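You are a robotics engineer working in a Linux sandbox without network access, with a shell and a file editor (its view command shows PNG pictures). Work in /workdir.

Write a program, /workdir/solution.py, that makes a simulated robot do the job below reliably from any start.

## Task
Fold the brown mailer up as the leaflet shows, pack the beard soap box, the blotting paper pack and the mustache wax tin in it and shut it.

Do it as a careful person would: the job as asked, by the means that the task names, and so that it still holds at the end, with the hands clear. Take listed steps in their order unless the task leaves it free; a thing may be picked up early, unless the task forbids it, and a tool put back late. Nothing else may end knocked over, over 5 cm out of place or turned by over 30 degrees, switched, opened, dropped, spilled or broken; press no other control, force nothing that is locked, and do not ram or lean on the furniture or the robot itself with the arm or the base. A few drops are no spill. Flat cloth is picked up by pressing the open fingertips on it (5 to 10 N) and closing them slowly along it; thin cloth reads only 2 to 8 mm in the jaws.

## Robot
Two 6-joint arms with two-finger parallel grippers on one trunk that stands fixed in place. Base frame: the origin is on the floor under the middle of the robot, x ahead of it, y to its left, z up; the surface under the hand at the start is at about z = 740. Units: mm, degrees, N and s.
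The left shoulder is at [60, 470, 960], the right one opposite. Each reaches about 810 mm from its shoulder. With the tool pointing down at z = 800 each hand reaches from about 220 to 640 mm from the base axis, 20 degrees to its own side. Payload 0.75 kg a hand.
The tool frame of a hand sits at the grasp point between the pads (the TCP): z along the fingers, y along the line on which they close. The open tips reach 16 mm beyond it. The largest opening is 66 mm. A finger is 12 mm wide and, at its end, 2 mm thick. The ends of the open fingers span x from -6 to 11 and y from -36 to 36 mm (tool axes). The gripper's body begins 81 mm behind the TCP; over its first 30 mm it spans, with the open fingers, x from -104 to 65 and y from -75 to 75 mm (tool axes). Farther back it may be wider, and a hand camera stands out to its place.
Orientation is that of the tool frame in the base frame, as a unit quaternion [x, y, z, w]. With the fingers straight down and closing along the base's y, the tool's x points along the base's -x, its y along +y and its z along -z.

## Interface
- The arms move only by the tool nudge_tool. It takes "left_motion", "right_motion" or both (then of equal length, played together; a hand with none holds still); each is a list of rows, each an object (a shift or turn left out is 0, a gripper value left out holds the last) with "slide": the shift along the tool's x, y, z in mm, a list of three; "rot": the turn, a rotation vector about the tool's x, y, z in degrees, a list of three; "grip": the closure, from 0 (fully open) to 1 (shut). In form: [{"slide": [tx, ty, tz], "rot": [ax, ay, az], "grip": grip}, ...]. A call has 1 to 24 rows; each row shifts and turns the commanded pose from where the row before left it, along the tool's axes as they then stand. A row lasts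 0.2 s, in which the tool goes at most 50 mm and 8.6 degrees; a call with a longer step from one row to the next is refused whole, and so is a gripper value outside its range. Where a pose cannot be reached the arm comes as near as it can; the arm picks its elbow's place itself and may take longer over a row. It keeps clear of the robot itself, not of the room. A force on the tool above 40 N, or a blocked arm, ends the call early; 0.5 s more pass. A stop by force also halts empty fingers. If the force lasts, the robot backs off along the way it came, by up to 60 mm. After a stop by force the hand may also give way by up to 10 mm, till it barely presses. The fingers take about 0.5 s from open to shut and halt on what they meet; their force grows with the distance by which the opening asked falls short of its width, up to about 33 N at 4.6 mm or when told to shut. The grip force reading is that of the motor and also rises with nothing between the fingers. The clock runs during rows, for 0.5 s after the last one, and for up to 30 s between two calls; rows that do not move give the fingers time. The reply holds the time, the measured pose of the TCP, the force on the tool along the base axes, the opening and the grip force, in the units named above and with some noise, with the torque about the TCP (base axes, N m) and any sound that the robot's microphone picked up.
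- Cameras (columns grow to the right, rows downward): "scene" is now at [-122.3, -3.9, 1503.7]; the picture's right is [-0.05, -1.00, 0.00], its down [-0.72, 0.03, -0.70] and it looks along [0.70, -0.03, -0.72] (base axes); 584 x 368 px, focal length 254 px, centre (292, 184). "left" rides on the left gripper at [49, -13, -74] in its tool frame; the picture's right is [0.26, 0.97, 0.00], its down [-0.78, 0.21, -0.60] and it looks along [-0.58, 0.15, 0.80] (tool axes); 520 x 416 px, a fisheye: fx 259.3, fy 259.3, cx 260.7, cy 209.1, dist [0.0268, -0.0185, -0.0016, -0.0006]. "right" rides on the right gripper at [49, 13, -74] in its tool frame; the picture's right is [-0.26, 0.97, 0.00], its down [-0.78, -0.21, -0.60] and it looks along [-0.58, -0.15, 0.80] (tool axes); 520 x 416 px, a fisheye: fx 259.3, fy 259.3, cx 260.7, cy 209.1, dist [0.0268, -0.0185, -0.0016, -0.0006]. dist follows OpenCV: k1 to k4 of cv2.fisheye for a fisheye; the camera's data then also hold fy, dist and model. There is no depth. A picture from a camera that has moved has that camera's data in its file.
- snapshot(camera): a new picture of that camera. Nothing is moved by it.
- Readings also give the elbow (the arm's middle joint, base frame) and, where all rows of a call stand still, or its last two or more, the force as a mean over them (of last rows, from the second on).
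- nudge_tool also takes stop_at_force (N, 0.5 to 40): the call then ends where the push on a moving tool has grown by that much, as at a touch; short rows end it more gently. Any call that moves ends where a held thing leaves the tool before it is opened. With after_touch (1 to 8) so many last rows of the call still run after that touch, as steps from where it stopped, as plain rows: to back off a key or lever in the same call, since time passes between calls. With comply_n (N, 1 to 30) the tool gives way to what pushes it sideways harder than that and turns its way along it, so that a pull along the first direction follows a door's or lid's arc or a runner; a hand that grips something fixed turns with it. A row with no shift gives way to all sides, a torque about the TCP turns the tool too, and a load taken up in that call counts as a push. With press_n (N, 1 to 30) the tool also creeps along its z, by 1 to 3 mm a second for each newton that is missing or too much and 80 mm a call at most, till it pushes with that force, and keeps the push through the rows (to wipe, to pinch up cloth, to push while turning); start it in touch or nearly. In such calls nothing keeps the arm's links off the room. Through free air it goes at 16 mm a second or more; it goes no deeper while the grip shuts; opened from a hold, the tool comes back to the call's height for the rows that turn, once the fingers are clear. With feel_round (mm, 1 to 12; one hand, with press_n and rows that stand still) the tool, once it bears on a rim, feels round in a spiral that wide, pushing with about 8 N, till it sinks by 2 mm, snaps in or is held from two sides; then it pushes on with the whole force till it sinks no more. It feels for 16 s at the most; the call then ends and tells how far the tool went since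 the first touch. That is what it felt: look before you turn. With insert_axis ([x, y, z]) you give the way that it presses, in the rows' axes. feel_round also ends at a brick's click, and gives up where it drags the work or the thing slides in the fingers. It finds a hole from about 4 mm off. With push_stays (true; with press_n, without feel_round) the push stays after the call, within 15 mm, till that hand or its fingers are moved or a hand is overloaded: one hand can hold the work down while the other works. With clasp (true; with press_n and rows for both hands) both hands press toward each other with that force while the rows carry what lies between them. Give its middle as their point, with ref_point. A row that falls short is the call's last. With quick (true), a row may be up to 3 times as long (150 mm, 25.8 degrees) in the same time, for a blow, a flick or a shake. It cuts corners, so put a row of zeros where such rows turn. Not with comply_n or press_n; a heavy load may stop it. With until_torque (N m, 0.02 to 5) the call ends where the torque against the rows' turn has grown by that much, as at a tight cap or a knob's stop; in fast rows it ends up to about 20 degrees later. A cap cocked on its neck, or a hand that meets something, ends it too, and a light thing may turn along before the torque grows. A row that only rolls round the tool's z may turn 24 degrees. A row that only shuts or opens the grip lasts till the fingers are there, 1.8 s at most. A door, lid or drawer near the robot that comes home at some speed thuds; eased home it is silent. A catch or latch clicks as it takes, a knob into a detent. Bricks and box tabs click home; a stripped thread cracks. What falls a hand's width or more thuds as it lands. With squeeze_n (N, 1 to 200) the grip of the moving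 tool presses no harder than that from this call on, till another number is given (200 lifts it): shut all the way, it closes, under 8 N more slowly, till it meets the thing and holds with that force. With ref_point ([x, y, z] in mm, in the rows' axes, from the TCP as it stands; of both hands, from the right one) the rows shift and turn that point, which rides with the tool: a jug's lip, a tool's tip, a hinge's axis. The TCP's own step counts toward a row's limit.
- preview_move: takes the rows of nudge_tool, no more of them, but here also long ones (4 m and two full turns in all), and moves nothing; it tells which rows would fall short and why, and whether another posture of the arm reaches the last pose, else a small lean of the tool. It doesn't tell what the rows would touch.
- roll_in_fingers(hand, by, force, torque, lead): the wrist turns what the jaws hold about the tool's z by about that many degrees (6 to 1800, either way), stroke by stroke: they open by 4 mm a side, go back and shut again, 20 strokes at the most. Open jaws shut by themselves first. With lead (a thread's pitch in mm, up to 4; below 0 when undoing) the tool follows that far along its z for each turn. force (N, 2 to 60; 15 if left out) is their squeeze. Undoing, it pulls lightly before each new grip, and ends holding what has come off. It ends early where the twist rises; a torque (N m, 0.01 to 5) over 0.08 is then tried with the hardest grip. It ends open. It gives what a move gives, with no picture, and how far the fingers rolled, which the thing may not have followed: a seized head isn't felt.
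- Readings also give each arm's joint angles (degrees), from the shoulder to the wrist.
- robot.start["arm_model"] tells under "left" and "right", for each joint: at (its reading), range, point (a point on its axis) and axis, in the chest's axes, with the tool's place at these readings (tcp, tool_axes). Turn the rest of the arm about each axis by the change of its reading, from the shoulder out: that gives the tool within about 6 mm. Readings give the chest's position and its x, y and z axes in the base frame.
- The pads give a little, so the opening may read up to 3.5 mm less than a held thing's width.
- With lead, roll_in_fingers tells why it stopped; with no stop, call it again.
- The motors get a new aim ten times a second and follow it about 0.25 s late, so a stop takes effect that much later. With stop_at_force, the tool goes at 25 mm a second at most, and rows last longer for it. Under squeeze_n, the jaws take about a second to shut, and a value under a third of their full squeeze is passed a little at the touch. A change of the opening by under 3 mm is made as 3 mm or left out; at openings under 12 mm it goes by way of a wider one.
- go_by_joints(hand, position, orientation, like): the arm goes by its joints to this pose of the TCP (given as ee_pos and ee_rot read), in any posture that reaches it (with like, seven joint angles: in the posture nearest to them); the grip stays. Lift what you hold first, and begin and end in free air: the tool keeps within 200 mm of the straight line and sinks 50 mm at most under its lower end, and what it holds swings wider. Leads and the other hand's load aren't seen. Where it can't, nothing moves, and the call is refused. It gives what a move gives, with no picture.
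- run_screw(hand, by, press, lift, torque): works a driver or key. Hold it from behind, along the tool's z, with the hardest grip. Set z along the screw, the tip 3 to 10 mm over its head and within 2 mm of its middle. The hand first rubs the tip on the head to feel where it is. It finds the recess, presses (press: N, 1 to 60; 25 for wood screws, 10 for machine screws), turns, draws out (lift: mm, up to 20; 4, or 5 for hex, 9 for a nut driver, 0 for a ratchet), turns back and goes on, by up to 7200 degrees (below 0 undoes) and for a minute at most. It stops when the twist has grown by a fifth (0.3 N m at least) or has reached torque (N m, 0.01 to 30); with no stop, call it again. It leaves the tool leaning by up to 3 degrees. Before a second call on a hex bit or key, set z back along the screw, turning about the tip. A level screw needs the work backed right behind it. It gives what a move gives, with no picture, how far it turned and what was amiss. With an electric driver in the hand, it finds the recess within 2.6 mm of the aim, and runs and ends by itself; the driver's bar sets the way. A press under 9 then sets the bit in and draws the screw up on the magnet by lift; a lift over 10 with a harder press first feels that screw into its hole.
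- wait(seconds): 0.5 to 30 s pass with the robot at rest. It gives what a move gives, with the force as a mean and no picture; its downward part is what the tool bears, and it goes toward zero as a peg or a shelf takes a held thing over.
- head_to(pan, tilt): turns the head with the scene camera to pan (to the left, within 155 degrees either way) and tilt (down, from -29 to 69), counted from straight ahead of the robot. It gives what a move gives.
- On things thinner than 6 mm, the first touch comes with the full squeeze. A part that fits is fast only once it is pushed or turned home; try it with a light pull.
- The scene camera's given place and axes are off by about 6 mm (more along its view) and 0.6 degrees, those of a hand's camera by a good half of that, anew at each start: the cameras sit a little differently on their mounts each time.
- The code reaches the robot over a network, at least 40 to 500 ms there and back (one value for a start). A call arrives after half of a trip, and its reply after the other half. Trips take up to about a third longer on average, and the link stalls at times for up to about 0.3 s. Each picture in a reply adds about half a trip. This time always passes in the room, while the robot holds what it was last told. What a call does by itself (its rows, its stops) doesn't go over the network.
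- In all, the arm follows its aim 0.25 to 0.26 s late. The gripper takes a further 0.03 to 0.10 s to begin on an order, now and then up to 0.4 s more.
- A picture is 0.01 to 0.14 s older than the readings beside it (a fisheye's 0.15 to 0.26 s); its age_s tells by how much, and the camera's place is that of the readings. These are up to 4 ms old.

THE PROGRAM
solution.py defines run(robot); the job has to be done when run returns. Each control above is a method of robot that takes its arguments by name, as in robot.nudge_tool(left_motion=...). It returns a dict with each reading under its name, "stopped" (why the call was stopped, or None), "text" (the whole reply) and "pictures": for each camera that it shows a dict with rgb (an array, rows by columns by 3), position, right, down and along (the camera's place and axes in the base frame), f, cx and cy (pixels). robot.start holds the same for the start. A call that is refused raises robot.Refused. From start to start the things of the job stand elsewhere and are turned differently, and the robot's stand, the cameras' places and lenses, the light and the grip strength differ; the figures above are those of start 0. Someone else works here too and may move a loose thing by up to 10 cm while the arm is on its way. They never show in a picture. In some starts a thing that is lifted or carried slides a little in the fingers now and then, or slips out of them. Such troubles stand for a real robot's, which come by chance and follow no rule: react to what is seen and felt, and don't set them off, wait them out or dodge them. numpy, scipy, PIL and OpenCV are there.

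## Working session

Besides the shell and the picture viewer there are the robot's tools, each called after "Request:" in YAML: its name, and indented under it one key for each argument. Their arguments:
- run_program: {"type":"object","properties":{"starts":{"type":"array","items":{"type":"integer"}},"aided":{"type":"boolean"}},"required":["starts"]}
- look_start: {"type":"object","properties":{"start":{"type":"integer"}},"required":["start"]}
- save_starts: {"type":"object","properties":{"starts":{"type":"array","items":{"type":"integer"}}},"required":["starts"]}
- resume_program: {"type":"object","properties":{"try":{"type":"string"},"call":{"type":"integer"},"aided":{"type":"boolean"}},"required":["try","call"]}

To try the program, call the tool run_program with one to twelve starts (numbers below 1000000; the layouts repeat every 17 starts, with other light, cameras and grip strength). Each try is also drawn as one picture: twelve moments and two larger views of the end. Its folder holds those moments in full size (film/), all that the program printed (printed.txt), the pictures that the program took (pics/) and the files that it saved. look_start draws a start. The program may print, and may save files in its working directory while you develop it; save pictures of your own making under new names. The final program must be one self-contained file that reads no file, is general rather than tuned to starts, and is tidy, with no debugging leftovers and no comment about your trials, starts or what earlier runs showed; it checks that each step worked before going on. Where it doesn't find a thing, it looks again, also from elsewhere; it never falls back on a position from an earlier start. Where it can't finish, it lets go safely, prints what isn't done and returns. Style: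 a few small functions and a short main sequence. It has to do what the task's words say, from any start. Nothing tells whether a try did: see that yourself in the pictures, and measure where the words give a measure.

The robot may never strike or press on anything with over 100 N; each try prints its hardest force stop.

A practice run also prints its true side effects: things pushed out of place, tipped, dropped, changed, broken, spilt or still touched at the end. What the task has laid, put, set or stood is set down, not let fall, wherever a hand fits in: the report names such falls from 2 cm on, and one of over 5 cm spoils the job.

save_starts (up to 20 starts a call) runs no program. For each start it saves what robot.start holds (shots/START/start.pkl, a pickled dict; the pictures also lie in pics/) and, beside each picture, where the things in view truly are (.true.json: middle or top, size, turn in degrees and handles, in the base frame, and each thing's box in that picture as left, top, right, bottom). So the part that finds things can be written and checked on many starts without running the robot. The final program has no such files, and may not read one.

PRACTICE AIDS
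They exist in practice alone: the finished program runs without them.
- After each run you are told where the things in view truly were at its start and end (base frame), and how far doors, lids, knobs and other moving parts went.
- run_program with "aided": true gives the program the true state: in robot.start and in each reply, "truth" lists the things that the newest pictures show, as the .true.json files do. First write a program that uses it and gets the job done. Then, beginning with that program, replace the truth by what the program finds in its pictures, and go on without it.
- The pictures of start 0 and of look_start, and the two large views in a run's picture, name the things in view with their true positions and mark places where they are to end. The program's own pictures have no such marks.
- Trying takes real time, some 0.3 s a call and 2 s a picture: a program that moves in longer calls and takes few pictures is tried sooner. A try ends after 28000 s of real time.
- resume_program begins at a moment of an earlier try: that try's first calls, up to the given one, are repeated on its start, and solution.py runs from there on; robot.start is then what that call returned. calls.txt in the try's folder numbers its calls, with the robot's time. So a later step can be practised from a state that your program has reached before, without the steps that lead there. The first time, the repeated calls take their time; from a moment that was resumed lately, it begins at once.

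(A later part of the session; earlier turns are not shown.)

```bash
cd /workdir; dev/seg 79 155 'pack the blotting' 'fold the tuck' | head -60; cat src/85_pack.py
```

```text
[116] T pack the blotting paper pack
[116] lies beard [ 3.2 51.2]
[116] lies blott [-8.8  2.5]
[116] lies beard [ 3.2 51.2]
[116] lies blott [-8.8  2.5]
[121] PRINT pack the mustache wax tin: a move was stopped: stopped in row 4 (right hand): the held thing left the tool; the commanded pose is now the measured one
[124] shares 0.78 0.89 0.85 err [ 2.6 -0.1  0.6]
[124] T pack the mustache wax tin
[129] PRINT pack the mustache wax tin: the mustache wax tin is not where it was
[132] shares 0.79 0.89 0.86 err [ 2.6 -0.1  0.6]
[132] T pack the mustache wax tin
[137] PRINT pack the mustache wax tin: a move was stopped: stopped in row 9 (right hand): the held thing left the tool; the commanded pose is now the measured one
[140] shares 0.79 0.89 0.85 err [ 2.8 -0.2  0.7]
[140] T pack the mustache wax tin
[146] down mustache wax tin [3.  1.3 7.7] 39.8 [-2.6 -4.6  4.2]
[149] shares 0.78 0.89 0.84 err [2.5 0.2 0.7]
[149] T pack the mustache wax tin
[149] lies beard [ 3.2 51. ]
[149] lies blott [-7.2  3.5]
[149] lies musta [ 14.9 -51.1]
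[149] lies beard [ 3.2 51. ]
[149] lies blott [-7.2  3.5]
[149] lies musta [ 14.9 -51.1]
[151] shares 0.76 0.9 err [2.7 0.1 0.8]
[151] 90 -0 -0 | want [ 61  52 195] off [-0.9  0.7 -0.4] gap 4 F [ 2 -2 -2] [-1 -1 14]
[151] - 3 110 | want [ 40  52 162] off [-0.9 -1.9  2.6] gap 4 F [-2  2  5] [ 0  0 14]
[151] 90 2 65 | want [ 39  52 181] off [ 0.6 -0.1  1. ] gap 3 F [ 0  0 -3] [ 0 -1 14]
[154] shares 0.85 0.9 0.88 err [2.2 0.3 0.4]
[154] T fold the tuck flap
# ---------------------------------------------------------------- picking and placing

SLOT = {SOAP: (2, 48), PAPER: (-6, 1), TIN: (14, -52)}
LEAN = {SOAP: 16, PAPER: 8, TIN: -16}
GRASP_HEIGHT, TILT = 5.0, 15.0
HAND_BOXES = np.array([[(-14, -46, -15), (16, 46, 17)], [(-29, -62, -72), (31, 62, -15)], [(-116, -78, -230), (71, 78, -68)]])


def look_for(rig, camera, name):
    picture = rig.picture(camera)
    view = rig.belief.camera(camera, picture)
    thing = find_thing(picture, view, name, False) or find_thing(picture, view, name, True)
    report(rig, camera, name, thing)
    return thing


def look_twice(rig, camera, name):
    """Grain may make a patch of a thing's colour, but not twice in one place."""
    first = look_for(rig, camera, name)
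    second = first and look_for(rig, camera, name)
    return second if second and np.linalg.norm(first.place - second.place) < 15 else None


def locate(rig, name):
    """Look for a thing from the head, then from each hand. While it lies still, a close look at it counts for more."""
    thing = look_twice(rig, "scene", name)
    for x, y in ((380, 400), (480, 260), (340, 200)):
        for hand, s in SIDE.items():
            if thing is None:
                rig.swing(hand, at(attitude(180), (x, y * s, 1000), OPENING))
                thing = look_twice(rig, hand, name)
                if thing is None or thing.place[1] * s < 0:
                    thing = look_twice(rig, "scene", name)
                rig.swing(hand, post(hand))
    if thing is None:
        raise Unfinished(f"the {name} is nowhere to be seen")
    close = rig.close_looks.get(name)
    return close if close and np.linalg.norm(close.place - thing.place) < 20 else thing


def bearing(hand, point):
    x, y = (point - shoulder(hand))[:2]
    return np.degrees(np.arctan2(y, x))


def grasp_way(thing, heading, tilt, gap=OPENING):
    return at(attitude(heading, tilt, heading + 180), thing.place + GRASP_HEIGHT * UP, gap)


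def obstacles(rig):
    """Points on the raised card and on the robot's own ledge."""
    poses = fold(rig.belief.angles())
    card = np.concatenate([apply(rig.belief.box() @ poses[n], EDGE_POINT[EDGE_PANEL == k]) for k, n in enumerate(NAMES)])
    return np.concatenate([card[card[:, 2] > TABLE + 6], [(175, y, 825) for y in range(-600, 600, 10)]])


def gets_at(hand, way, points):
    """Whether a hand can come down to a waypoint, within its arm's limits and clear of these points."""
    tools = [way.shifted(z * UP).tool for z in (0, 35, 70, 120)]
    inside = (apply(inv(tool), points)[:, None] for tool in tools)
    return all(room(hand, tool) > 0 for tool in tools[:3]) and not any(
        np.all((p > HAND_BOXES[:, 0]) & (p < HAND_BOXES[:, 1]), 2).any() for p in inside)


def choose_grasp(rig, thing, tilts):
    """The hand, heading and tilt that reach a thing across its width with the most room."""
    headings = range(0, 360, 15) if thing.name == TIN else (thing.heading, thing.heading + 180)
    options, points = [], obstacles(rig)
    for hand, heading, tilt in product(SIDE, headings, tilts):
        way = grasp_way(thing, heading, tilt)
        if gets_at(hand, way, points):
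            twist = (SIDE[hand] * (heading - bearing(hand, thing.place))) % 360
            score = min(room(hand, way.tool), 8) - abs(tilt - TILT) - abs(twist - 70) / 20 + SIDE[hand] * thing.place[1] / 10
            options.append((score, hand, heading, tilt))
    return max(options)[1:] if options else None


def pick(rig, thing, hand, heading, tilt):
    """Hover, look again and take hold. Returns the thing as it lay and the heading of the hand."""
    arm = rig.arms[hand]
    rig.hands[hand].swing(grasp_way(thing, heading, tilt).shifted(150 * UP))
    rig.close_looks[thing.name], sure = None, False
    for height in (100, 65, 35):
        rig.go(hand, grasp_way(thing, heading, tilt).shifted(height * UP), step=25)
        seen = look_for(rig, hand, thing.name)
        if seen:
            rig.close_looks[thing.name], shift = seen, np.linalg.norm(seen.place - thing.place)
            turned = 0 if thing.name == TIN else (seen.heading - heading + 90) % 180 - 90
            if shift > 30 or abs(turned) > 20:
                raise Unfinished(f"the {thing.name} is not where it was")
            thing, heading, sure = seen, heading + turned, shift < 9 or height == 35
    if not sure:
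        raise Unfinished(f"the {thing.name} is not seen lying under the hand")
    way = grasp_way(thing, heading, tilt)
    rig.go(hand, way.shifted(8 * UP), step=10)
    if arm.force[2] > 10:
        raise Unfinished(f"the {thing.name} is under a finger")
    rig.settle(hand, 1.5)
    rig.go(hand, way, step=5)
    rig.grip(hand, 0)
    rig.carrying, rig.close_looks[thing.name] = hand, None
    rig.go(hand, arm.way.shifted(30 * UP), step=10)
    check_hold(arm, thing)
    return thing, heading


def check_hold(arm, thing):
    if abs(arm.gap - thing.size[1] + 1) > 6:
        raise Unfinished(f"the {thing.name} is not in the fingers")


def carry(rig, hand, start, end, point, tilt):
    """Move a held thing level to a point, and there turn the hand to a heading the way that the wrist can go."""
    origin = apply(rig.arms[hand].way.tool, TIP)
    first, last = (start - bearing(hand, origin)) % 360, (end - bearing(hand, point)) % 360
    stages = [(place, first) for place in np.linspace(origin, point, 4)[1:]]
    stages += [(point, twist) for twist in np.linspace(first, last, 2 + int(abs(last - first) / 20))[1:]]
    headings = [bearing(hand, place) + twist for place, twist in stages]
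    rig.go(hand, *[at(attitude(h, tilt, h + 180), place) for h, (place, _) in zip(headings, stages)])


def set_down(rig, hand, way, thing):
    """Lower a held thing until it stands, and let go."""
    arm = rig.arms[hand]
    rig.go(hand, way.shifted(22 * UP), step=10)
    rig.settle(hand, 1.5)
    check_hold(arm, thing)
    rig.feel(hand, way.shifted(16 * UP), 3.0, reach=28, step=1.5)
    say('down', thing.name, arm.tip() - apply(way.tool, TIP), arm.gap, arm.force)
    rig.go(hand, arm.way.shifted(1 * UP))
    rig.carrying = None
    rig.grip(hand, thing.size[1] + 3)
    rig.go(hand, arm.way.shifted(-25 * arm.way.tool[:3, 2]), step=6)


def put_in(rig, hand, thing, heading):
    """Carry a held thing over the side wall and set it in its place, the hand leaning away from what is beside it."""
    hand = rig.hands[hand]
    u, v = SLOT[thing.name] * hand.mirror[:2]
    lean, tilt = LEAN[thing.name] * hand.side, TILT + max(u - 4, 0) / 2
    stance = 0, np.hypot(tilt, lean), np.degrees(np.arctan2(-lean, -tilt))
    carry(rig, hand.name, heading, rig.belief.place()[2], apply(rig.belief.box(), (-40, 310 * hand.side, 35)), TILT)
    over = (-6, 175, 35), (-6, 150, 85), (-6, v - 1.5 * lean, 85)
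    hand.go(*[hand.way(np.array(point), (0, TILT, 180)) for point in over], step=20)
    check_hold(hand.arm, thing)
    rig.look(hand.name)
    hand.go(hand.way(np.array([u - 4, v - lean, 60]), stance))
    set_down(rig, hand.name, hand.way(np.array([u, v, GRASP_HEIGHT + CARD / 2]), stance), thing)
    hand.go(hand.way(np.array([-6, v - 1.5 * lean, 90]), stance, hand.arm.way.gap))
    hand.leave((-15, 60, 80))


def slide(rig, name, start, end):
    """Draw a thing in or beside the mailer to another place, with the fingertips on its top."""
    side = "left" if start[1] > -15 else "right"
    hand, stance, above = rig.hands[side], (20, 45, 110), (-10, 30, 50)
    if abs(start[1]) < FLOOR_V:
        rig.hands[OTHER[side]].hold_ridge()
        stance, above = (0, 20, 180), (-15, 0, 50)
    start, end = start * hand.mirror[:2], end * hand.mirror[:2]
    hand.land(start, stance, 8, above, height=42, reach=38)
    hand.draw(hand.along((*(end - start), 0)))
    watch(hand, hand)
    hand.leave((0, 0, 30), above)


def draw_in(rig, thing):
    """Draw a thing that lies too far, too near or too close to the card for a grasp some way toward free table."""
    hand, points = rig.hands["left" if thing.place[1] > 0 else "right"], obstacles(rig)
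    shift = 75 * unit((430, 400 * hand.side, TABLE) - thing.place)
    ways = [at(attitude(toward + side, 45, toward), thing.place + thing.size[2] * UP)
            for toward, side in product(range(0, 360, 15), (90, -90))]
    ways = [way for way in ways if gets_at(hand.name, way, points) and gets_at(hand.name, way.shifted(shift), points)]
    if not ways:
        raise Unfinished(f"no hand gets at the {thing.name}")
    way = max(ways, key=lambda way: min(room(hand.name, way.tool), 10) - 0.4 * shift @ way.tool[:3, 2])
    hand.swing(way.shifted(110 * UP, OPENING))
    hand.go(way.shifted(60 * UP, OPENING), step=25)
    seen = look_for(rig, hand.name, thing.name) or thing
    if np.linalg.norm(seen.place - thing.place) > 30:
        raise Unfinished(f"the {thing.name} is not where it was")
    way = way.shifted(seen.place - thing.place + 8 * UP)
    hand.go(way.shifted(20 * UP), way.shifted(4 * UP))
    rig.settle(hand.name, 2.0)
    rig.feel(hand.name, way, 2.0, reach=18, step=1.0)
    rig.press(hand.name, 8)
    hand.draw(shift)
    rig.close_looks[thing.name] = None
    hand.leave((0, 0, 20), (0, 0, 70))


def out_of_the_way(rig, place):
    """Whether a thing there is clear of the hands' work and of the blank on its way to the bench."""
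    stages = np.linspace(rig.belief.place(), NEAR, 6)
    swept = np.concatenate([apply(box_at(stage), EDGE_POINT) for stage in stages])
    return abs(place[1]) > 335 and np.linalg.norm((swept - place)[:, :2], axis=1).min() > 50


def park(rig, thing, others):
    """Set a thing down beside the work, turned so that it is easy to take again."""
    grasp = choose_grasp(rig, thing, (15, 5, 25, 35, -15, -25, -35))
    if grasp is None:
        draw_in(rig, thing)
        return
    hand, heading, tilt = grasp
    thing, heading = pick(rig, thing, hand, heading, tilt)
    places = [np.array([x, y * SIDE[hand], TABLE]) for x in range(300, 541, 20) for y in range(365, 486, 30)]
    place = min(places, key=lambda p: np.linalg.norm(p - thing.place) + 1000 * (not out_of_the_way(rig, p))
                + 10 * sum(max(0, 100 - np.linalg.norm(p - other.place)) for other in others))
    twist = (SIDE[hand] * (heading - bearing(hand, thing.place))) % 360
    end = bearing(hand, place) + SIDE[hand] * np.clip(twist, 50, 310)
    carry(rig, hand, heading, end, place + 35 * UP, tilt)
    set_down(rig, hand, at(attitude(end, tilt, end + 180), place + GRASP_HEIGHT * UP), thing)
    rig.hands[hand].leave((0, 0, 110))


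def in_the_way(rig):
    things = [locate(rig, name) for name in SIZE]
    return [t for t in things if not out_of_the_way(rig, t.place)], things


def clear_bench(rig):
    near, things = in_the_way(rig)
    for thing in near:
        park(rig, thing, [t for t in things if t is not thing])
        things = [locate(rig, name) if name == thing.name else t for name, t in zip(SIZE, things)]


def pack(rig, name, waiting):
    """Put a thing in the mailer. One that lies badly for that is first moved to where it lies better."""
    thing = locate(rig, name)
    grasp, (u, v, _) = choose_grasp(rig, thing, [TILT]), apply(inv(rig.belief.box()), thing.place)
    if grasp is not None:
        put_in(rig, grasp[0], *pick(rig, thing, *grasp))
    elif FLOOR_V < abs(v) < 190 and u < FLOOR_U:
        slide(rig, name, (u, v), (-30, 240 * np.sign(v)))
    else:
        park(rig, thing, [locate(rig, other) for other in waiting])


def place_inside(rig, name):
    """Where the last pictures show a thing in the mailer, or None. Walls hide parts of it, so each only tells a bearing."""
    weights, places = [], []
    for camera, picture in rig.pictures.items():
        view = rig.belief.camera(camera, picture)
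        for place, _, _ in patches(picture, view, name, TABLE + CARD):
            place, eye = apply(inv(rig.belief.box()), [place, view[:3, 3]])[:, :2]
            if abs(place[0]) < FLOOR_U and abs(place[1]) < 80:
                weights.append(np.eye(2) - 0.98 * np.outer(unit(place - eye), unit(place - eye)))
                places.append(weights[-1] @ place)
    return np.linalg.solve(sum(weights), sum(places)) if len(places) > 1 else None


def arrange(rig, names):
    """Draw back to its place what lies so far off that a wing or the next thing would come down on it."""
    for name in 2 * names:
        place = place_inside(rig, name)
        say('lies', name[:5], place)
        if place is not None and np.any(np.abs(place - SLOT[name]) > (16, 12 if name == PAPER else 5)):
            attempt(rig, f"shift the {name}", lambda: slide(rig, name, place, SLOT[name]))
```

```bash
cd /workdir; for s in 148 150 151 152 154 156 157; do echo $s; dev/ss 79 $s | grep -E '^\[[0-9]+\] (T |slip)' | grep -A2 slip | cut -c1-40 | tr '\n' ';'; echo; done; dev/ss 79 157 | grep -B8 -A3 'PRINT lift' | cut -c1-260
```

```text
148
[43] slip 0;[43] slip 2;[46] T lift the lid;[49] T bring the blank to 370;
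150
[47] slip 0;[47] slip 2;[50] T lift the lid;[53] T bring the blank to 370;
151
[42] slip 0;[42] slip 2;[45] T lift the lid;[48] T bring the blank to 370;
152
[40] slip 0;[40] slip 2;[43] T lift the lid;[46] T bring the blank to 370;
154
[40] slip 0;[43] T lift the lid;[46] T bring the blank to 370;
156
[43] slip 0;[46] T lift the lid;[49] T bring the blank to 370;
157
[38] slip 0;[41] T lift the lid;[47] T lift the lid;
[38] 0 -0 -0 | want [181 104   4] off [-1.5  3.2 -0.5] gap 66 F [3 1 2] [-3 -5 18]
[38] 0 -0 -0 | want [181 104   4] off [-1.4  3.1 -0.3] gap 66 F [7 2 6] [-4 -4 17]
[38] 0 -0 1 | want [164 104  73] off [-21.9 -18.4  -2.2] gap 66 F [ 4 -4 -1] [-4 -5 16]
[38] 0 -0 1 | want [185 107  26] off [1.  0.1 0.8] gap 66 F [-3  2  1] [-2 -3 18]
[38] slip 0
[38] 0 -0 1 | want [181 104   3] off [ 2.7  3.4 -0.5] gap 66 F [ 4 -3 -1] [-2 -2 18]
[38] 0 -0 1 | want [181 104   3] off [-0.7  2.6 -0.4] gap 66 F [4 0 5] [-3 -4 18]
[38] 0 -0 1 | want [181 104   3] off [-0.8  2.5  0.2] gap 66 F [10  3  6] [-6 -8 20]
[38] PRINT lift the lid: a move was stopped: stopped in row 2 (right hand): the force on the tool passed its limit at 40 N (the readings are from after the stop); the commanded pose is now the measured one
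[41] shares 0.72 0.9 0.92 err [-0.9 -0.9  0.2]
[41] T lift the lid
[43] shares 0.65 0.88 err [-1.2 -0.4  0.1]
```

```bash
cd /workdir; python3 dev/final.py; cp solution.py dev/final_080.py; diff solution.py dev/final_074.py; grep -nE "say\(|watch\(|mark\(|skip\(|WATCH|truth|report\(|open\(" solution.py | head
```

```text
1822 lines; longest 134
1314,1316c1314
<     """Roll the inner wall over the ears, pushing close to the creases first so that the wall's top bends too.
< 
<     The finger slides down to there lightly, since its friction would bend the inner crease alone."""
---
>     """Roll the inner wall over the ears, pushing close to the creases first so that the wall's top bends too."""
1318,1319c1316,1317
<     ways = [rolling(hand, a, 22, 50) for a in (50, 70, 86)] + [rolling(hand, 86, 22, 10, 0.25)]
<     ways += [rolling(hand, 90, c, np.interp(c, (105, 156), (10, 58))) for c in (45, 60, 80, 100, 115, 130, 140, 148, 156)]
---
>     ways = [rolling(hand, a, 22, 50) for a in (50, 70, 90)] + [rolling(hand, 90, 25, 11)]
>     ways += [rolling(hand, 90, c, np.interp(c, (105, 156), (11, 58))) for c in (45, 60, 80, 100, 115, 130, 140, 148, 156)]
```

Request:
run_program:
  starts: [160,161,162,163,164,165,166,167,168,169,170,171]
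  aided: false

```text
start 160: the program ran to its end; ended at 1753 s after 1097 calls; force stops 0; side effects: none; picture: runs/080_start160/film.png
truly, at the start (base frame, mm): brown mailer middle [288.0, 36.0, 741.0], turned -81.0 degrees; beard soap box middle [250.0, 337.0, 750.0], turned 38.0 degrees; brown mailer inside top [292.0, 36.0, 743.0], turned -81.0 degrees; blotting paper pack middle [454.0, 296.0, 749.0], turned -96.0 degrees; mustache wax tin middle [487.0, -277.0, 749.0], turned 139.0 degrees; brown mailer right back ear middle [393.0, -63.0, 741.0], turned to 0.0 degrees (shut 90.0, open 0.0); brown mailer right outer wall middle [309.0, -88.0, 741.0], turned to -0.0 degrees (shut 90.0, open 0.0); brown mailer right wall top middle [315.0, -122.0, 741.0], turned to 0.0 degrees (shut 90.0, open 0.0); brown mailer back wall middle [375.0, 50.0, 741.0], turned to -0.0 degrees (shut 90.0, open 0.0); brown mailer left lid wing middle [443.0, 168.0, 741.0], turned to 0.0 degrees (shut 90.0, open 0.0); brown mailer right inner wall middle [320.0, -156.0, 741.0], turned to 0.0 degrees (shut 90.0, open 0.0); brown mailer right lid wing middle [478.0, -39.0, 741.0], turned to 0.0 degrees (shut 90.0, open 0.0); brown mailer left back ear middle [355.0, 163.0, 741.0], turned to 0.0 degrees (shut 90.0, open 0.0); brown mailer right front ear middle [222.0, -92.0, 741.0], turned to -0.0 degrees (shut 90.0, open 0.0); brown mailer lid middle [460.0, 65.0, 741.0], turned to -0.0 degrees (shut 90.0, open 0.0); brown mailer left inner wall middle [256.0, 227.0, 741.0], turned to 0.0 degrees (shut 90.0, open 0.0)
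truly, at the end (base frame, mm): brown mailer right wall top middle [368.0, -83.0, 804.0], turned to 91.3 degrees (shut 90.0, open 0.0); brown mailer left wall top middle [372.0, 97.0, 804.0], turned to 90.5 degrees (shut 90.0, open 0.0); brown mailer right outer wall middle [368.0, -87.0, 773.0], turned to 89.6 degrees (shut 90.0, open 0.0); brown mailer right lid wing middle [369.0, -74.0, 779.0], turned to 92.1 degrees (shut 90.0, open 0.0); brown mailer right inner wall middle [368.0, -79.0, 773.0], turned to 88.0 degrees (shut 90.0, open 0.0); brown mailer left outer wall middle [372.0, 100.0, 773.0], turned to 89.6 degrees (shut 90.0, open 0.0); brown mailer left lid wing middle [373.0, 88.0, 779.0], turned to 91.9 degrees (shut 90.0, open 0.0); brown mailer left inner wall middle [372.0, 93.0, 773.0], turned to 88.8 degrees (shut 90.0, open 0.0); brown mailer lid middle [370.0, 7.0, 802.0], turned to 91.5 degrees (shut 90.0, open 0.0); brown mailer front wall middle [313.0, 8.0, 773.0], turned to 89.4 degrees (shut 90.0, open 0.0); brown mailer back wall middle [426.0, 5.0, 773.0], turned to 90.9 degrees (shut 90.0, open 0.0)
truly, parts that move: brown mailer right back ear turns from 90 (shut) to 0 (open) degrees: 0 at the start, -46.2 to 153.8 on the way, 89.5 at the end; brown mailer right outer wall turns from 90 (shut) to 0 (open) degrees: -0 at the start, -0.1 to 90.4 on the way, 89.6 at the end; brown mailer right wall top turns from 90 (shut) to 0 (open) degrees: 0 at the start, 0 to 99.2 on the way, 91.3 at the end; brown mailer back wall turns from 90 (shut) to 0 (open) degrees: -0 at the start, -0 to 152.6 on the way, 90.9 at the end; brown mailer left lid wing turns from 90 (shut) to 0 (open) degrees: 0 at the start, -0.3 to 157.7 on the way, 91.9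 at the end; brown mailer right inner wall turns from 90 (shut) to 0 (open) degrees: 0 at the start, -0.1 to 111.2 on the way, 88 at the end; brown mailer right lid wing turns from 90 (shut) to 0 (open) degrees: 0 at the start, -0.8 to 157.8 on the way, 92.1 at the end; brown mailer left back ear turns from 90 (shut) to 0 (open) degrees: 0 at the start, -46.2 to 153.4 on the way, 89.5 at the end
clear the bench: the blotting paper pack is under a finger
The mailer is folded, packed and shut.

start 161: the program ran to its end; ended at 1781 s after 1065 calls; force stops 0; side effects: none; picture: runs/080_start161/film.png
truly, at the start (base frame, mm): brown mailer middle [354.0, 10.0, 741.0], turned -61.0 degrees; beard soap box middle [413.0, 421.0, 750.0], turned -25.0 degrees; brown mailer inside top [357.0, 12.0, 743.0], turned -61.0 degrees; blotting paper pack middle [633.0, 280.0, 749.0], turned -71.0 degrees; mustache wax tin middle [338.0, -268.0, 749.0], turned -46.0 degrees; brown mailer right front ear middle [334.0, -132.0, 741.0], turned to -0.0 degrees (shut 90.0, open 0.0); brown mailer right outer wall middle [415.0, -99.0, 741.0], turned to -0.0 degrees (shut 90.0, open 0.0); brown mailer front wall middle [277.0, -32.0, 741.0], turned to 0.0 degrees (shut 90.0, open 0.0); brown mailer right wall top middle [431.0, -130.0, 741.0], turned to 0.0 degrees (shut 90.0, open 0.0); brown mailer right inner wall middle [448.0, -160.0, 741.0], turned to 0.0 degrees (shut 90.0, open 0.0); brown mailer left lid wing middle [456.0, 187.0, 741.0], turned to 0.0 degrees (shut 90.0, open 0.0); brown mailer right back ear middle [485.0, -48.0, 741.0], turned to 0.0 degrees (shut 90.0, open 0.0); brown mailer back wall middle [431.0, 53.0, 741.0], turned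 to -0.0 degrees (shut 90.0, open 0.0); brown mailer left back ear middle [374.0, 153.0, 741.0], turned to 0.0 degrees (shut 90.0, open 0.0); brown mailer left front ear middle [222.0, 69.0, 741.0], turned to -0.0 degrees (shut 90.0, open 0.0); brown mailer left inner wall middle [260.0, 180.0, 741.0], turned to 0.0 degrees (shut 90.0, open 0.0)
truly, at the end (base frame, mm): brown mailer left wall top middle [373.0, 105.0, 805.0], turned to 89.8 degrees (shut 90.0, open 0.0); brown mailer right wall top middle [375.0, -76.0, 804.0], turned to 90.6 degrees (shut 90.0, open 0.0); brown mailer left outer wall middle [373.0, 108.0, 773.0], turned to 89.6 degrees (shut 90.0, open 0.0); brown mailer right outer wall middle [375.0, -79.0, 773.0], turned to 89.6 degrees (shut 90.0, open 0.0); brown mailer left lid wing middle [375.0, 95.0, 779.0], turned to 93.7 degrees (shut 90.0, open 0.0); brown mailer right lid wing middle [376.0, -67.0, 779.0], turned to 92.3 degrees (shut 90.0, open 0.0); brown mailer left inner wall middle [373.0, 101.0, 774.0], turned to 89.5 degrees (shut 90.0, open 0.0); brown mailer right inner wall middle [375.0, -72.0, 773.0], turned to 88.8 degrees (shut 90.0, open 0.0); brown mailer lid middle [375.0, 14.0, 802.0], turned to 91.5 degrees (shut 90.0, open 0.0); brown mailer front wall middle [317.0, 14.0, 773.0], turned to 89.4 degrees (shut 90.0, open 0.0); brown mailer back wall middle [430.0, 15.0, 773.0], turned to 90.9 degrees (shut 90.0, open 0.0)
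truly, parts that move: brown mailer right front ear turns from 90 (shut) to 0 (open) degrees: -0 at the start, -70.1 to 161.2 on the way, 89.5 at the end; brown mailer right outer wall turns from 90 (shut) to 0 (open) degrees: -0 at the start, -0.1 to 90.5 on the way, 89.6 at the end; brown mailer front wall turns from 90 (shut) to 0 (open) degrees: 0 at the start, 0 to 158.5 on the way, 89.4 at the end; brown mailer right wall top turns from 90 (shut) to 0 (open) degrees: 0 at the start, 0 to 99.4 on the way, 90.6 at the end; brown mailer right inner wall turns from 90 (shut) to 0 (open) degrees: 0 at the start, -0.1 to 111.1 on the way, 88.8 at the end; brown mailer left lid wing turns from 90 (shut) to 0 (open) degrees: 0 at the start, -0.7 to 160.6 on the way, 93.7 at the end; brown mailer right back ear turns from 90 (shut) to 0 (open) degrees: 0 at the start, -47.7 to 151.3 on the way, 89.5 at the end; brown mailer back wall turns from 90 (shut) to 0 (open) degrees: -0 at the start, -0 to 153 on the way, 90.9 at the end
The mailer is folded, packed and shut.

start 162: the program ran to its end; ended at 2057 s after 1128 calls; force stops 0; side effects: none; picture: runs/080_start162/film.png
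truly, at the start (base frame, mm): brown mailer middle [267.0, 46.0, 741.0], turned -89.0 degrees; beard soap box middle [276.0, 392.0, 750.0], turned 68.0 degrees; brown mailer inside top [271.0, 46.0, 743.0], turned -89.0 degrees; blotting paper pack middle [404.0, 303.0, 749.0], turned -137.0 degrees; mustache wax tin middle [432.0, -285.0, 749.0], turned -171.0 degrees; brown mailer right back ear middle [357.0, -67.0, 741.0], turned to 0.0 degrees (shut 90.0, open 0.0); brown mailer right outer wall middle [270.0, -79.0, 741.0], turned to -0.0 degrees (shut 90.0, open 0.0); brown mailer right wall top middle [271.0, -114.0, 741.0], turned to 0.0 degrees (shut 90.0, open 0.0); brown mailer right lid wing middle [444.0, -55.0, 741.0], turned to 0.0 degrees (shut 90.0, open 0.0); brown mailer back wall middle [355.0, 48.0, 741.0], turned to -0.0 degrees (shut 90.0, open 0.0); brown mailer right inner wall middle [272.0, -148.0, 741.0], turned to 0.0 degrees (shut 90.0, open 0.0); brown mailer lid middle [442.0, 50.0, 741.0], turned to -0.0 degrees (shut 90.0, open 0.0); brown mailer right front ear middle [183.0, -71.0, 741.0], turned to -0.0 degrees (shut 90.0, open 0.0); brown mailer left back ear middle [351.0, 163.0, 741.0], turned to 0.0 degrees (shut 90.0, open 0.0); brown mailer left inner wall middle [262.0, 240.0, 741.0], turned to 0.0 degrees (shut 90.0, open 0.0); brown mailer left wall top middle [263.0, 206.0, 741.0], turned to 0.0 degrees (shut 90.0, open 0.0)
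truly, at the end (base frame, mm): brown mailer right wall top middle [365.0, -87.0, 804.0], turned to 90.6 degrees (shut 90.0, open 0.0); brown mailer left wall top middle [363.0, 93.0, 805.0], turned to 87.7 degrees (shut 90.0, open 0.0); brown mailer right outer wall middle [365.0, -90.0, 773.0], turned to 89.6 degrees (shut 90.0, open 0.0); brown mailer right lid wing middle [366.0, -78.0, 779.0], turned to 92.2 degrees (shut 90.0, open 0.0); brown mailer right inner wall middle [365.0, -83.0, 773.0], turned to 88.7 degrees (shut 90.0, open 0.0); brown mailer left outer wall middle [363.0, 97.0, 773.0], turned to 89.6 degrees (shut 90.0, open 0.0); brown mailer left lid wing middle [364.0, 84.0, 779.0], turned to 92.8 degrees (shut 90.0, open 0.0); brown mailer left inner wall middle [363.0, 90.0, 774.0], turned to 91.6 degrees (shut 90.0, open 0.0); brown mailer lid middle [364.0, 3.0, 802.0], turned to 91.3 degrees (shut 90.0, open 0.0); brown mailer front wall middle [307.0, 2.0, 773.0], turned to 89.3 degrees (shut 90.0, open 0.0); brown mailer back wall middle [420.0, 4.0, 773.0], turned to 91.1 degrees (shut 90.0, open 0.0)
truly, parts that move: brown mailer right back ear turns from 90 (shut) to 0 (open) degrees: 0 at the start, -62 to 153.3 on the way, 89.5 at the end; brown mailer right outer wall turns from 90 (shut) to 0 (open) degrees: -0 at the start, -0.1 to 90.5 on the way, 89.6 at the end; brown mailer right wall top turns from 90 (shut) to 0 (open) degrees: 0 at the start, 0 to 99.6 on the way, 90.6 at the end; brown mailer right lid wing turns from 90 (shut) to 0 (open) degrees: 0 at the start, 0 to 157.5 on the way, 92.2 at the end; brown mailer back wall turns from 90 (shut) to 0 (open) degrees: -0 at the start, -0 to 157.4 on the way, 91.1 at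 the end; brown mailer right inner wall turns from 90 (shut) to 0 (open) degrees: 0 at the start, -0.1 to 109.7 on the way, 88.7 at the end; brown mailer lid turns from 90 (shut) to 0 (open) degrees: -0 at the start, -9.2 to 91.4 on the way, 91.3 at the end; brown mailer right front ear turns from 90 (shut) to 0 (open) degrees: -0 at the start, -66.1 to 157.2 on the way, 89.5 at the end
The mailer is folded, packed and shut.

start 163: the program ran to its end; ended at 261 s after 163 calls; force stops 0; side effects: none; picture: runs/080_start163/film.png
truly, at the start (base frame, mm): brown mailer middle [353.0, 145.0, 741.0], turned -125.0 degrees; beard soap box middle [329.0, 353.0, 750.0], turned 88.0 degrees; brown mailer inside top [356.0, 143.0, 743.0], turned -125.0 degrees; blotting paper pack middle [505.0, 416.0, 749.0], turned 64.0 degrees; mustache wax tin middle [425.0, -329.0, 749.0], turned 79.0 degrees; brown mailer right wall top middle [262.0, 13.0, 741.0], turned to 0.0 degrees (shut 90.0, open 0.0); brown mailer right inner wall middle [243.0, -15.0, 741.0], turned to 0.0 degrees (shut 90.0, open 0.0); brown mailer right outer wall middle [282.0, 42.0, 741.0], turned to -0.0 degrees (shut 90.0, open 0.0); brown mailer right back ear middle [359.0, 1.0, 741.0], turned to 0.0 degrees (shut 90.0, open 0.0); brown mailer left inner wall middle [463.0, 305.0, 741.0], turned to 0.0 degrees (shut 90.0, open 0.0); brown mailer left front ear middle [347.0, 289.0, 741.0], turned to -0.0 degrees (shut 90.0, open 0.0); brown mailer left wall top middle [444.0, 277.0, 741.0], turned to 0.0 degrees (shut 90.0, open 0.0); brown mailer right front ear middle [217.0, 99.0, 741.0], turned to -0.0 degrees (shut 90.0, open 0.0); brown mailer left outer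 wall middle [424.0, 248.0, 741.0], turned to -0.0 degrees (shut 90.0, open 0.0); brown mailer right lid wing middle [437.0, -41.0, 741.0], turned to 0.0 degrees (shut 90.0, open 0.0); brown mailer back wall middle [426.0, 95.0, 741.0], turned to -0.0 degrees (shut 90.0, open 0.0)
truly, at the end (base frame, mm): brown mailer middle [353.0, 145.0, 741.0], turned -125.0 degrees; beard soap box middle [310.0, 363.0, 750.0], turned 89.0 degrees; brown mailer inside top [356.0, 143.0, 743.0], turned -125.0 degrees; blotting paper pack middle [505.0, 416.0, 749.0], turned 64.0 degrees; mustache wax tin middle [422.0, -369.0, 749.0], turned 73.0 degrees; brown mailer left front ear middle [347.0, 289.0, 741.0], turned to -0.0 degrees (shut 90.0, open 0.0); brown mailer left outer wall middle [424.0, 248.0, 741.0], turned to -0.0 degrees (shut 90.0, open 0.0); brown mailer front wall middle [281.0, 195.0, 741.0], turned to 0.0 degrees (shut 90.0, open 0.0); brown mailer left wall top middle [444.0, 277.0, 741.0], turned to 0.0 degrees (shut 90.0, open 0.0); brown mailer left inner wall middle [463.0, 305.0, 741.0], turned to 0.0 degrees (shut 90.0, open 0.0); brown mailer left back ear middle [490.0, 191.0, 741.0], turned to 0.0 degrees (shut 90.0, open 0.0); brown mailer back wall middle [426.0, 95.0, 741.0], turned to -0.0 degrees (shut 90.0, open 0.0); brown mailer right front ear middle [217.0, 99.0, 741.0], turned to -0.0 degrees (shut 90.0, open 0.0); brown mailer right lid wing middle [437.0, -41.0, 741.0], turned to 0.0 degrees (shut 90.0, open 0.0); brown mailer right outer wall middle [282.0, 42.0, 741.0], turned to -0.0 degrees (shut 90.0, open 0.0); brown mailer right back ear middle [359.0, 1.0, 741.0], turned to 0.0 degrees (shut 90.0, open 0.0)
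truly, parts that move: brown mailer right wall top turns from 90 (shut) to 0 (open) degrees: 0 at the start, 0 to 0 on the way, 0 at the end; brown mailer right inner wall turns from 90 (shut) to 0 (open) degrees: 0 at the start, 0 to 0 on the way, 0 at the end; brown mailer right outer wall turns from 90 (shut) to 0 (open) degrees: -0 at the start, -0 to -0 on the way, -0 at the end; brown mailer right back ear turns from 90 (shut) to 0 (open) degrees: 0 at the start, 0 to 0 on the way, 0 at the end; brown mailer left inner wall turns from 90 (shut) to 0 (open) degrees: 0 at the start, 0 to 0 on the way, 0 at the end; brown mailer left front ear turns from 90 (shut) to 0 (open) degrees: -0 at the start, -0 to -0 on the way, -0 at the end; brown mailer left wall top turns from 90 (shut) to 0 (open) degrees: 0 at the start, 0 to 0 on the way, 0 at the end; brown mailer right front ear turns from 90 (shut) to 0 (open) degrees: -0 at the start, -0 to -0 on the way, -0 at the end
Stopped (the beard soap box is nowhere to be seen). Not done: make room for the work, fold the mailer up, pack it, shut it

start 164: the program ran to its end; ended at 1841 s after 1125 calls; force stops 0; side effects: none; picture: runs/080_start164/film.png
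truly, at the start (base frame, mm): brown mailer middle [357.0, 73.0, 741.0], turned -57.0 degrees; beard soap box middle [381.0, 343.0, 750.0], turned -110.0 degrees; brown mailer inside top [360.0, 75.0, 743.0], turned -57.0 degrees; blotting paper pack middle [634.0, 309.0, 749.0], turned 26.0 degrees; mustache wax tin middle [283.0, -375.0, 749.0], turned -97.0 degrees; brown mailer right front ear middle [348.0, -71.0, 741.0], turned to -0.0 degrees (shut 90.0, open 0.0); brown mailer left back ear middle [366.0, 217.0, 741.0], turned to 0.0 degrees (shut 90.0, open 0.0); brown mailer left outer wall middle [288.0, 177.0, 741.0], turned to -0.0 degrees (shut 90.0, open 0.0); brown mailer left wall top middle [269.0, 206.0, 741.0], turned to 0.0 degrees (shut 90.0, open 0.0); brown mailer right outer wall middle [426.0, -31.0, 741.0], turned to -0.0 degrees (shut 90.0, open 0.0); brown mailer right wall top middle [445.0, -60.0, 741.0], turned to 0.0 degrees (shut 90.0, open 0.0); brown mailer left lid wing middle [445.0, 257.0, 741.0], turned to 0.0 degrees (shut 90.0, open 0.0); brown mailer left inner wall middle [250.0, 235.0, 741.0], turned to 0.0 degrees (shut 90.0, open 0.0); brown mailer right inner wall middle [464.0, -89.0, 741.0], turned to 0.0 degrees (shut 90.0, open 0.0); brown mailer front wall middle [283.0, 25.0, 741.0], turned to 0.0 degrees (shut 90.0, open 0.0); brown mailer back wall middle [430.0, 122.0, 741.0], turned to -0.0 degrees (shut 90.0, open 0.0)
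truly, at the end (base frame, mm): brown mailer left wall top middle [371.0, 105.0, 805.0], turned to 89.7 degrees (shut 90.0, open 0.0); brown mailer right wall top middle [368.0, -75.0, 804.0], turned to 91.5 degrees (shut 90.0, open 0.0); brown mailer left outer wall middle [371.0, 109.0, 773.0], turned to 89.6 degrees (shut 90.0, open 0.0); brown mailer left lid wing middle [372.0, 97.0, 779.0], turned to 91.7 degrees (shut 90.0, open 0.0); brown mailer right outer wall middle [368.0, -78.0, 773.0], turned to 89.6 degrees (shut 90.0, open 0.0); brown mailer left inner wall middle [371.0, 102.0, 774.0], turned to 89.6 degrees (shut 90.0, open 0.0); brown mailer right lid wing middle [369.0, -66.0, 779.0], turned to 92.7 degrees (shut 90.0, open 0.0); brown mailer right inner wall middle [368.0, -71.0, 773.0], turned to 87.8 degrees (shut 90.0, open 0.0); brown mailer lid middle [370.0, 15.0, 802.0], turned to 91.5 degrees (shut 90.0, open 0.0); brown mailer front wall middle [313.0, 16.0, 773.0], turned to 89.3 degrees (shut 90.0, open 0.0); brown mailer back wall middle [425.0, 14.0, 773.0], turned to 90.9 degrees (shut 90.0, open 0.0)
truly, parts that move: brown mailer right front ear turns from 90 (shut) to 0 (open) degrees: -0 at the start, -68.1 to 154.5 on the way, 89.5 at the end; brown mailer left back ear turns from 90 (shut) to 0 (open) degrees: 0 at the start, -64.7 to 153.8 on the way, 89.5 at the end; brown mailer left outer wall turns from 90 (shut) to 0 (open) degrees: -0 at the start, -0 to 90.5 on the way, 89.6 at the end; brown mailer left wall top turns from 90 (shut) to 0 (open) degrees: 0 at the start, 0 to 98.9 on the way, 89.7 at the end; brown mailer right outer wall turns from 90 (shut) to 0 (open) degrees: -0 at the start, -0.1 to 90.4 on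 the way, 89.6 at the end; brown mailer right wall top turns from 90 (shut) to 0 (open) degrees: 0 at the start, 0 to 99.2 on the way, 91.5 at the end; brown mailer left lid wing turns from 90 (shut) to 0 (open) degrees: 0 at the start, -0.2 to 157.3 on the way, 91.7 at the end; brown mailer left inner wall turns from 90 (shut) to 0 (open) degrees: 0 at the start, -0.1 to 109.7 on the way, 89.6 at the end
The mailer is folded, packed and shut.

start 165: the program ran to its end; ended at 1857 s after 1127 calls; force stops 0; side effects: none; picture: runs/080_start165/film.png
truly, at the start (base frame, mm): brown mailer middle [374.0, -102.0, 741.0], turned -126.0 degrees; beard soap box middle [598.0, 322.0, 750.0], turned 32.0 degrees; brown mailer inside top [377.0, -104.0, 743.0], turned -126.0 degrees; blotting paper pack middle [647.0, 126.0, 749.0], turned -45.0 degrees; mustache wax tin middle [433.0, -463.0, 749.0], turned -66.0 degrees; brown mailer right back ear middle [376.0, -246.0, 741.0], turned to 0.0 degrees (shut 90.0, open 0.0); brown mailer left front ear middle [371.0, 42.0, 741.0], turned to -0.0 degrees (shut 90.0, open 0.0); brown mailer right lid wing middle [453.0, -290.0, 741.0], turned to 0.0 degrees (shut 90.0, open 0.0); brown mailer right outer wall middle [300.0, -203.0, 741.0], turned to -0.0 degrees (shut 90.0, open 0.0); brown mailer right wall top middle [280.0, -231.0, 741.0], turned to 0.0 degrees (shut 90.0, open 0.0); brown mailer back wall middle [445.0, -154.0, 741.0], turned to -0.0 degrees (shut 90.0, open 0.0); brown mailer right inner wall middle [260.0, -259.0, 741.0], turned to 0.0 degrees (shut 90.0, open 0.0); brown mailer lid middle [515.0, -204.0, 741.0], turned to -0.0 degrees (shut 90.0, open 0.0); brown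 mailer front wall middle [303.0, -50.0, 741.0], turned to 0.0 degrees (shut 90.0, open 0.0); brown mailer left outer wall middle [447.0, -1.0, 741.0], turned to -0.0 degrees (shut 90.0, open 0.0); brown mailer left wall top middle [468.0, 27.0, 741.0], turned to 0.0 degrees (shut 90.0, open 0.0)
truly, at the end (base frame, mm): brown mailer right wall top middle [356.0, -78.0, 804.0], turned to 90.5 degrees (shut 90.0, open 0.0); brown mailer left wall top middle [354.0, 102.0, 805.0], turned to 88.8 degrees (shut 90.0, open 0.0); brown mailer right outer wall middle [356.0, -82.0, 773.0], turned to 89.6 degrees (shut 90.0, open 0.0); brown mailer left outer wall middle [354.0, 105.0, 773.0], turned to 89.6 degrees (shut 90.0, open 0.0); brown mailer right lid wing middle [357.0, -69.0, 779.0], turned to 91.9 degrees (shut 90.0, open 0.0); brown mailer left lid wing middle [356.0, 93.0, 779.0], turned to 92.4 degrees (shut 90.0, open 0.0); brown mailer right inner wall middle [356.0, -75.0, 773.0], turned to 88.8 degrees (shut 90.0, open 0.0); brown mailer left inner wall middle [355.0, 98.0, 774.0], turned to 90.5 degrees (shut 90.0, open 0.0); brown mailer lid middle [356.0, 12.0, 802.0], turned to 91.5 degrees (shut 90.0, open 0.0); brown mailer front wall middle [299.0, 11.0, 773.0], turned to 89.4 degrees (shut 90.0, open 0.0); brown mailer back wall middle [411.0, 12.0, 773.0], turned to 90.9 degrees (shut 90.0, open 0.0)
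truly, parts that move: brown mailer right back ear turns from 90 (shut) to 0 (open) degrees: 0 at the start, -63.7 to 154 on the way, 89.5 at the end; brown mailer left front ear turns from 90 (shut) to 0 (open) degrees: -0 at the start, -65.8 to 160.4 on the way, 89.5 at the end; brown mailer right lid wing turns from 90 (shut) to 0 (open) degrees: 0 at the start, 0 to 157.3 on the way, 91.9 at the end; brown mailer right outer wall turns from 90 (shut) to 0 (open) degrees: -0 at the start, -0.1 to 90.5 on the way, 89.6 at the end; brown mailer right wall top turns from 90 (shut) to 0 (open) degrees: 0 at the start, 0 to 99.2 on the way, 90.5 at the end; brown mailer back wall turns from 90 (shut) to 0 (open) degrees: -0 at the start, -0 to 158 on the way, 90.9 at the end; brown mailer right inner wall turns from 90 (shut) to 0 (open) degrees: 0 at the start, -0.1 to 110.3 on the way, 88.8 at the end; brown mailer lid turns from 90 (shut) to 0 (open) degrees: -0 at the start, -10.3 to 91.5 on the way, 91.5 at the end
The mailer is folded, packed and shut.

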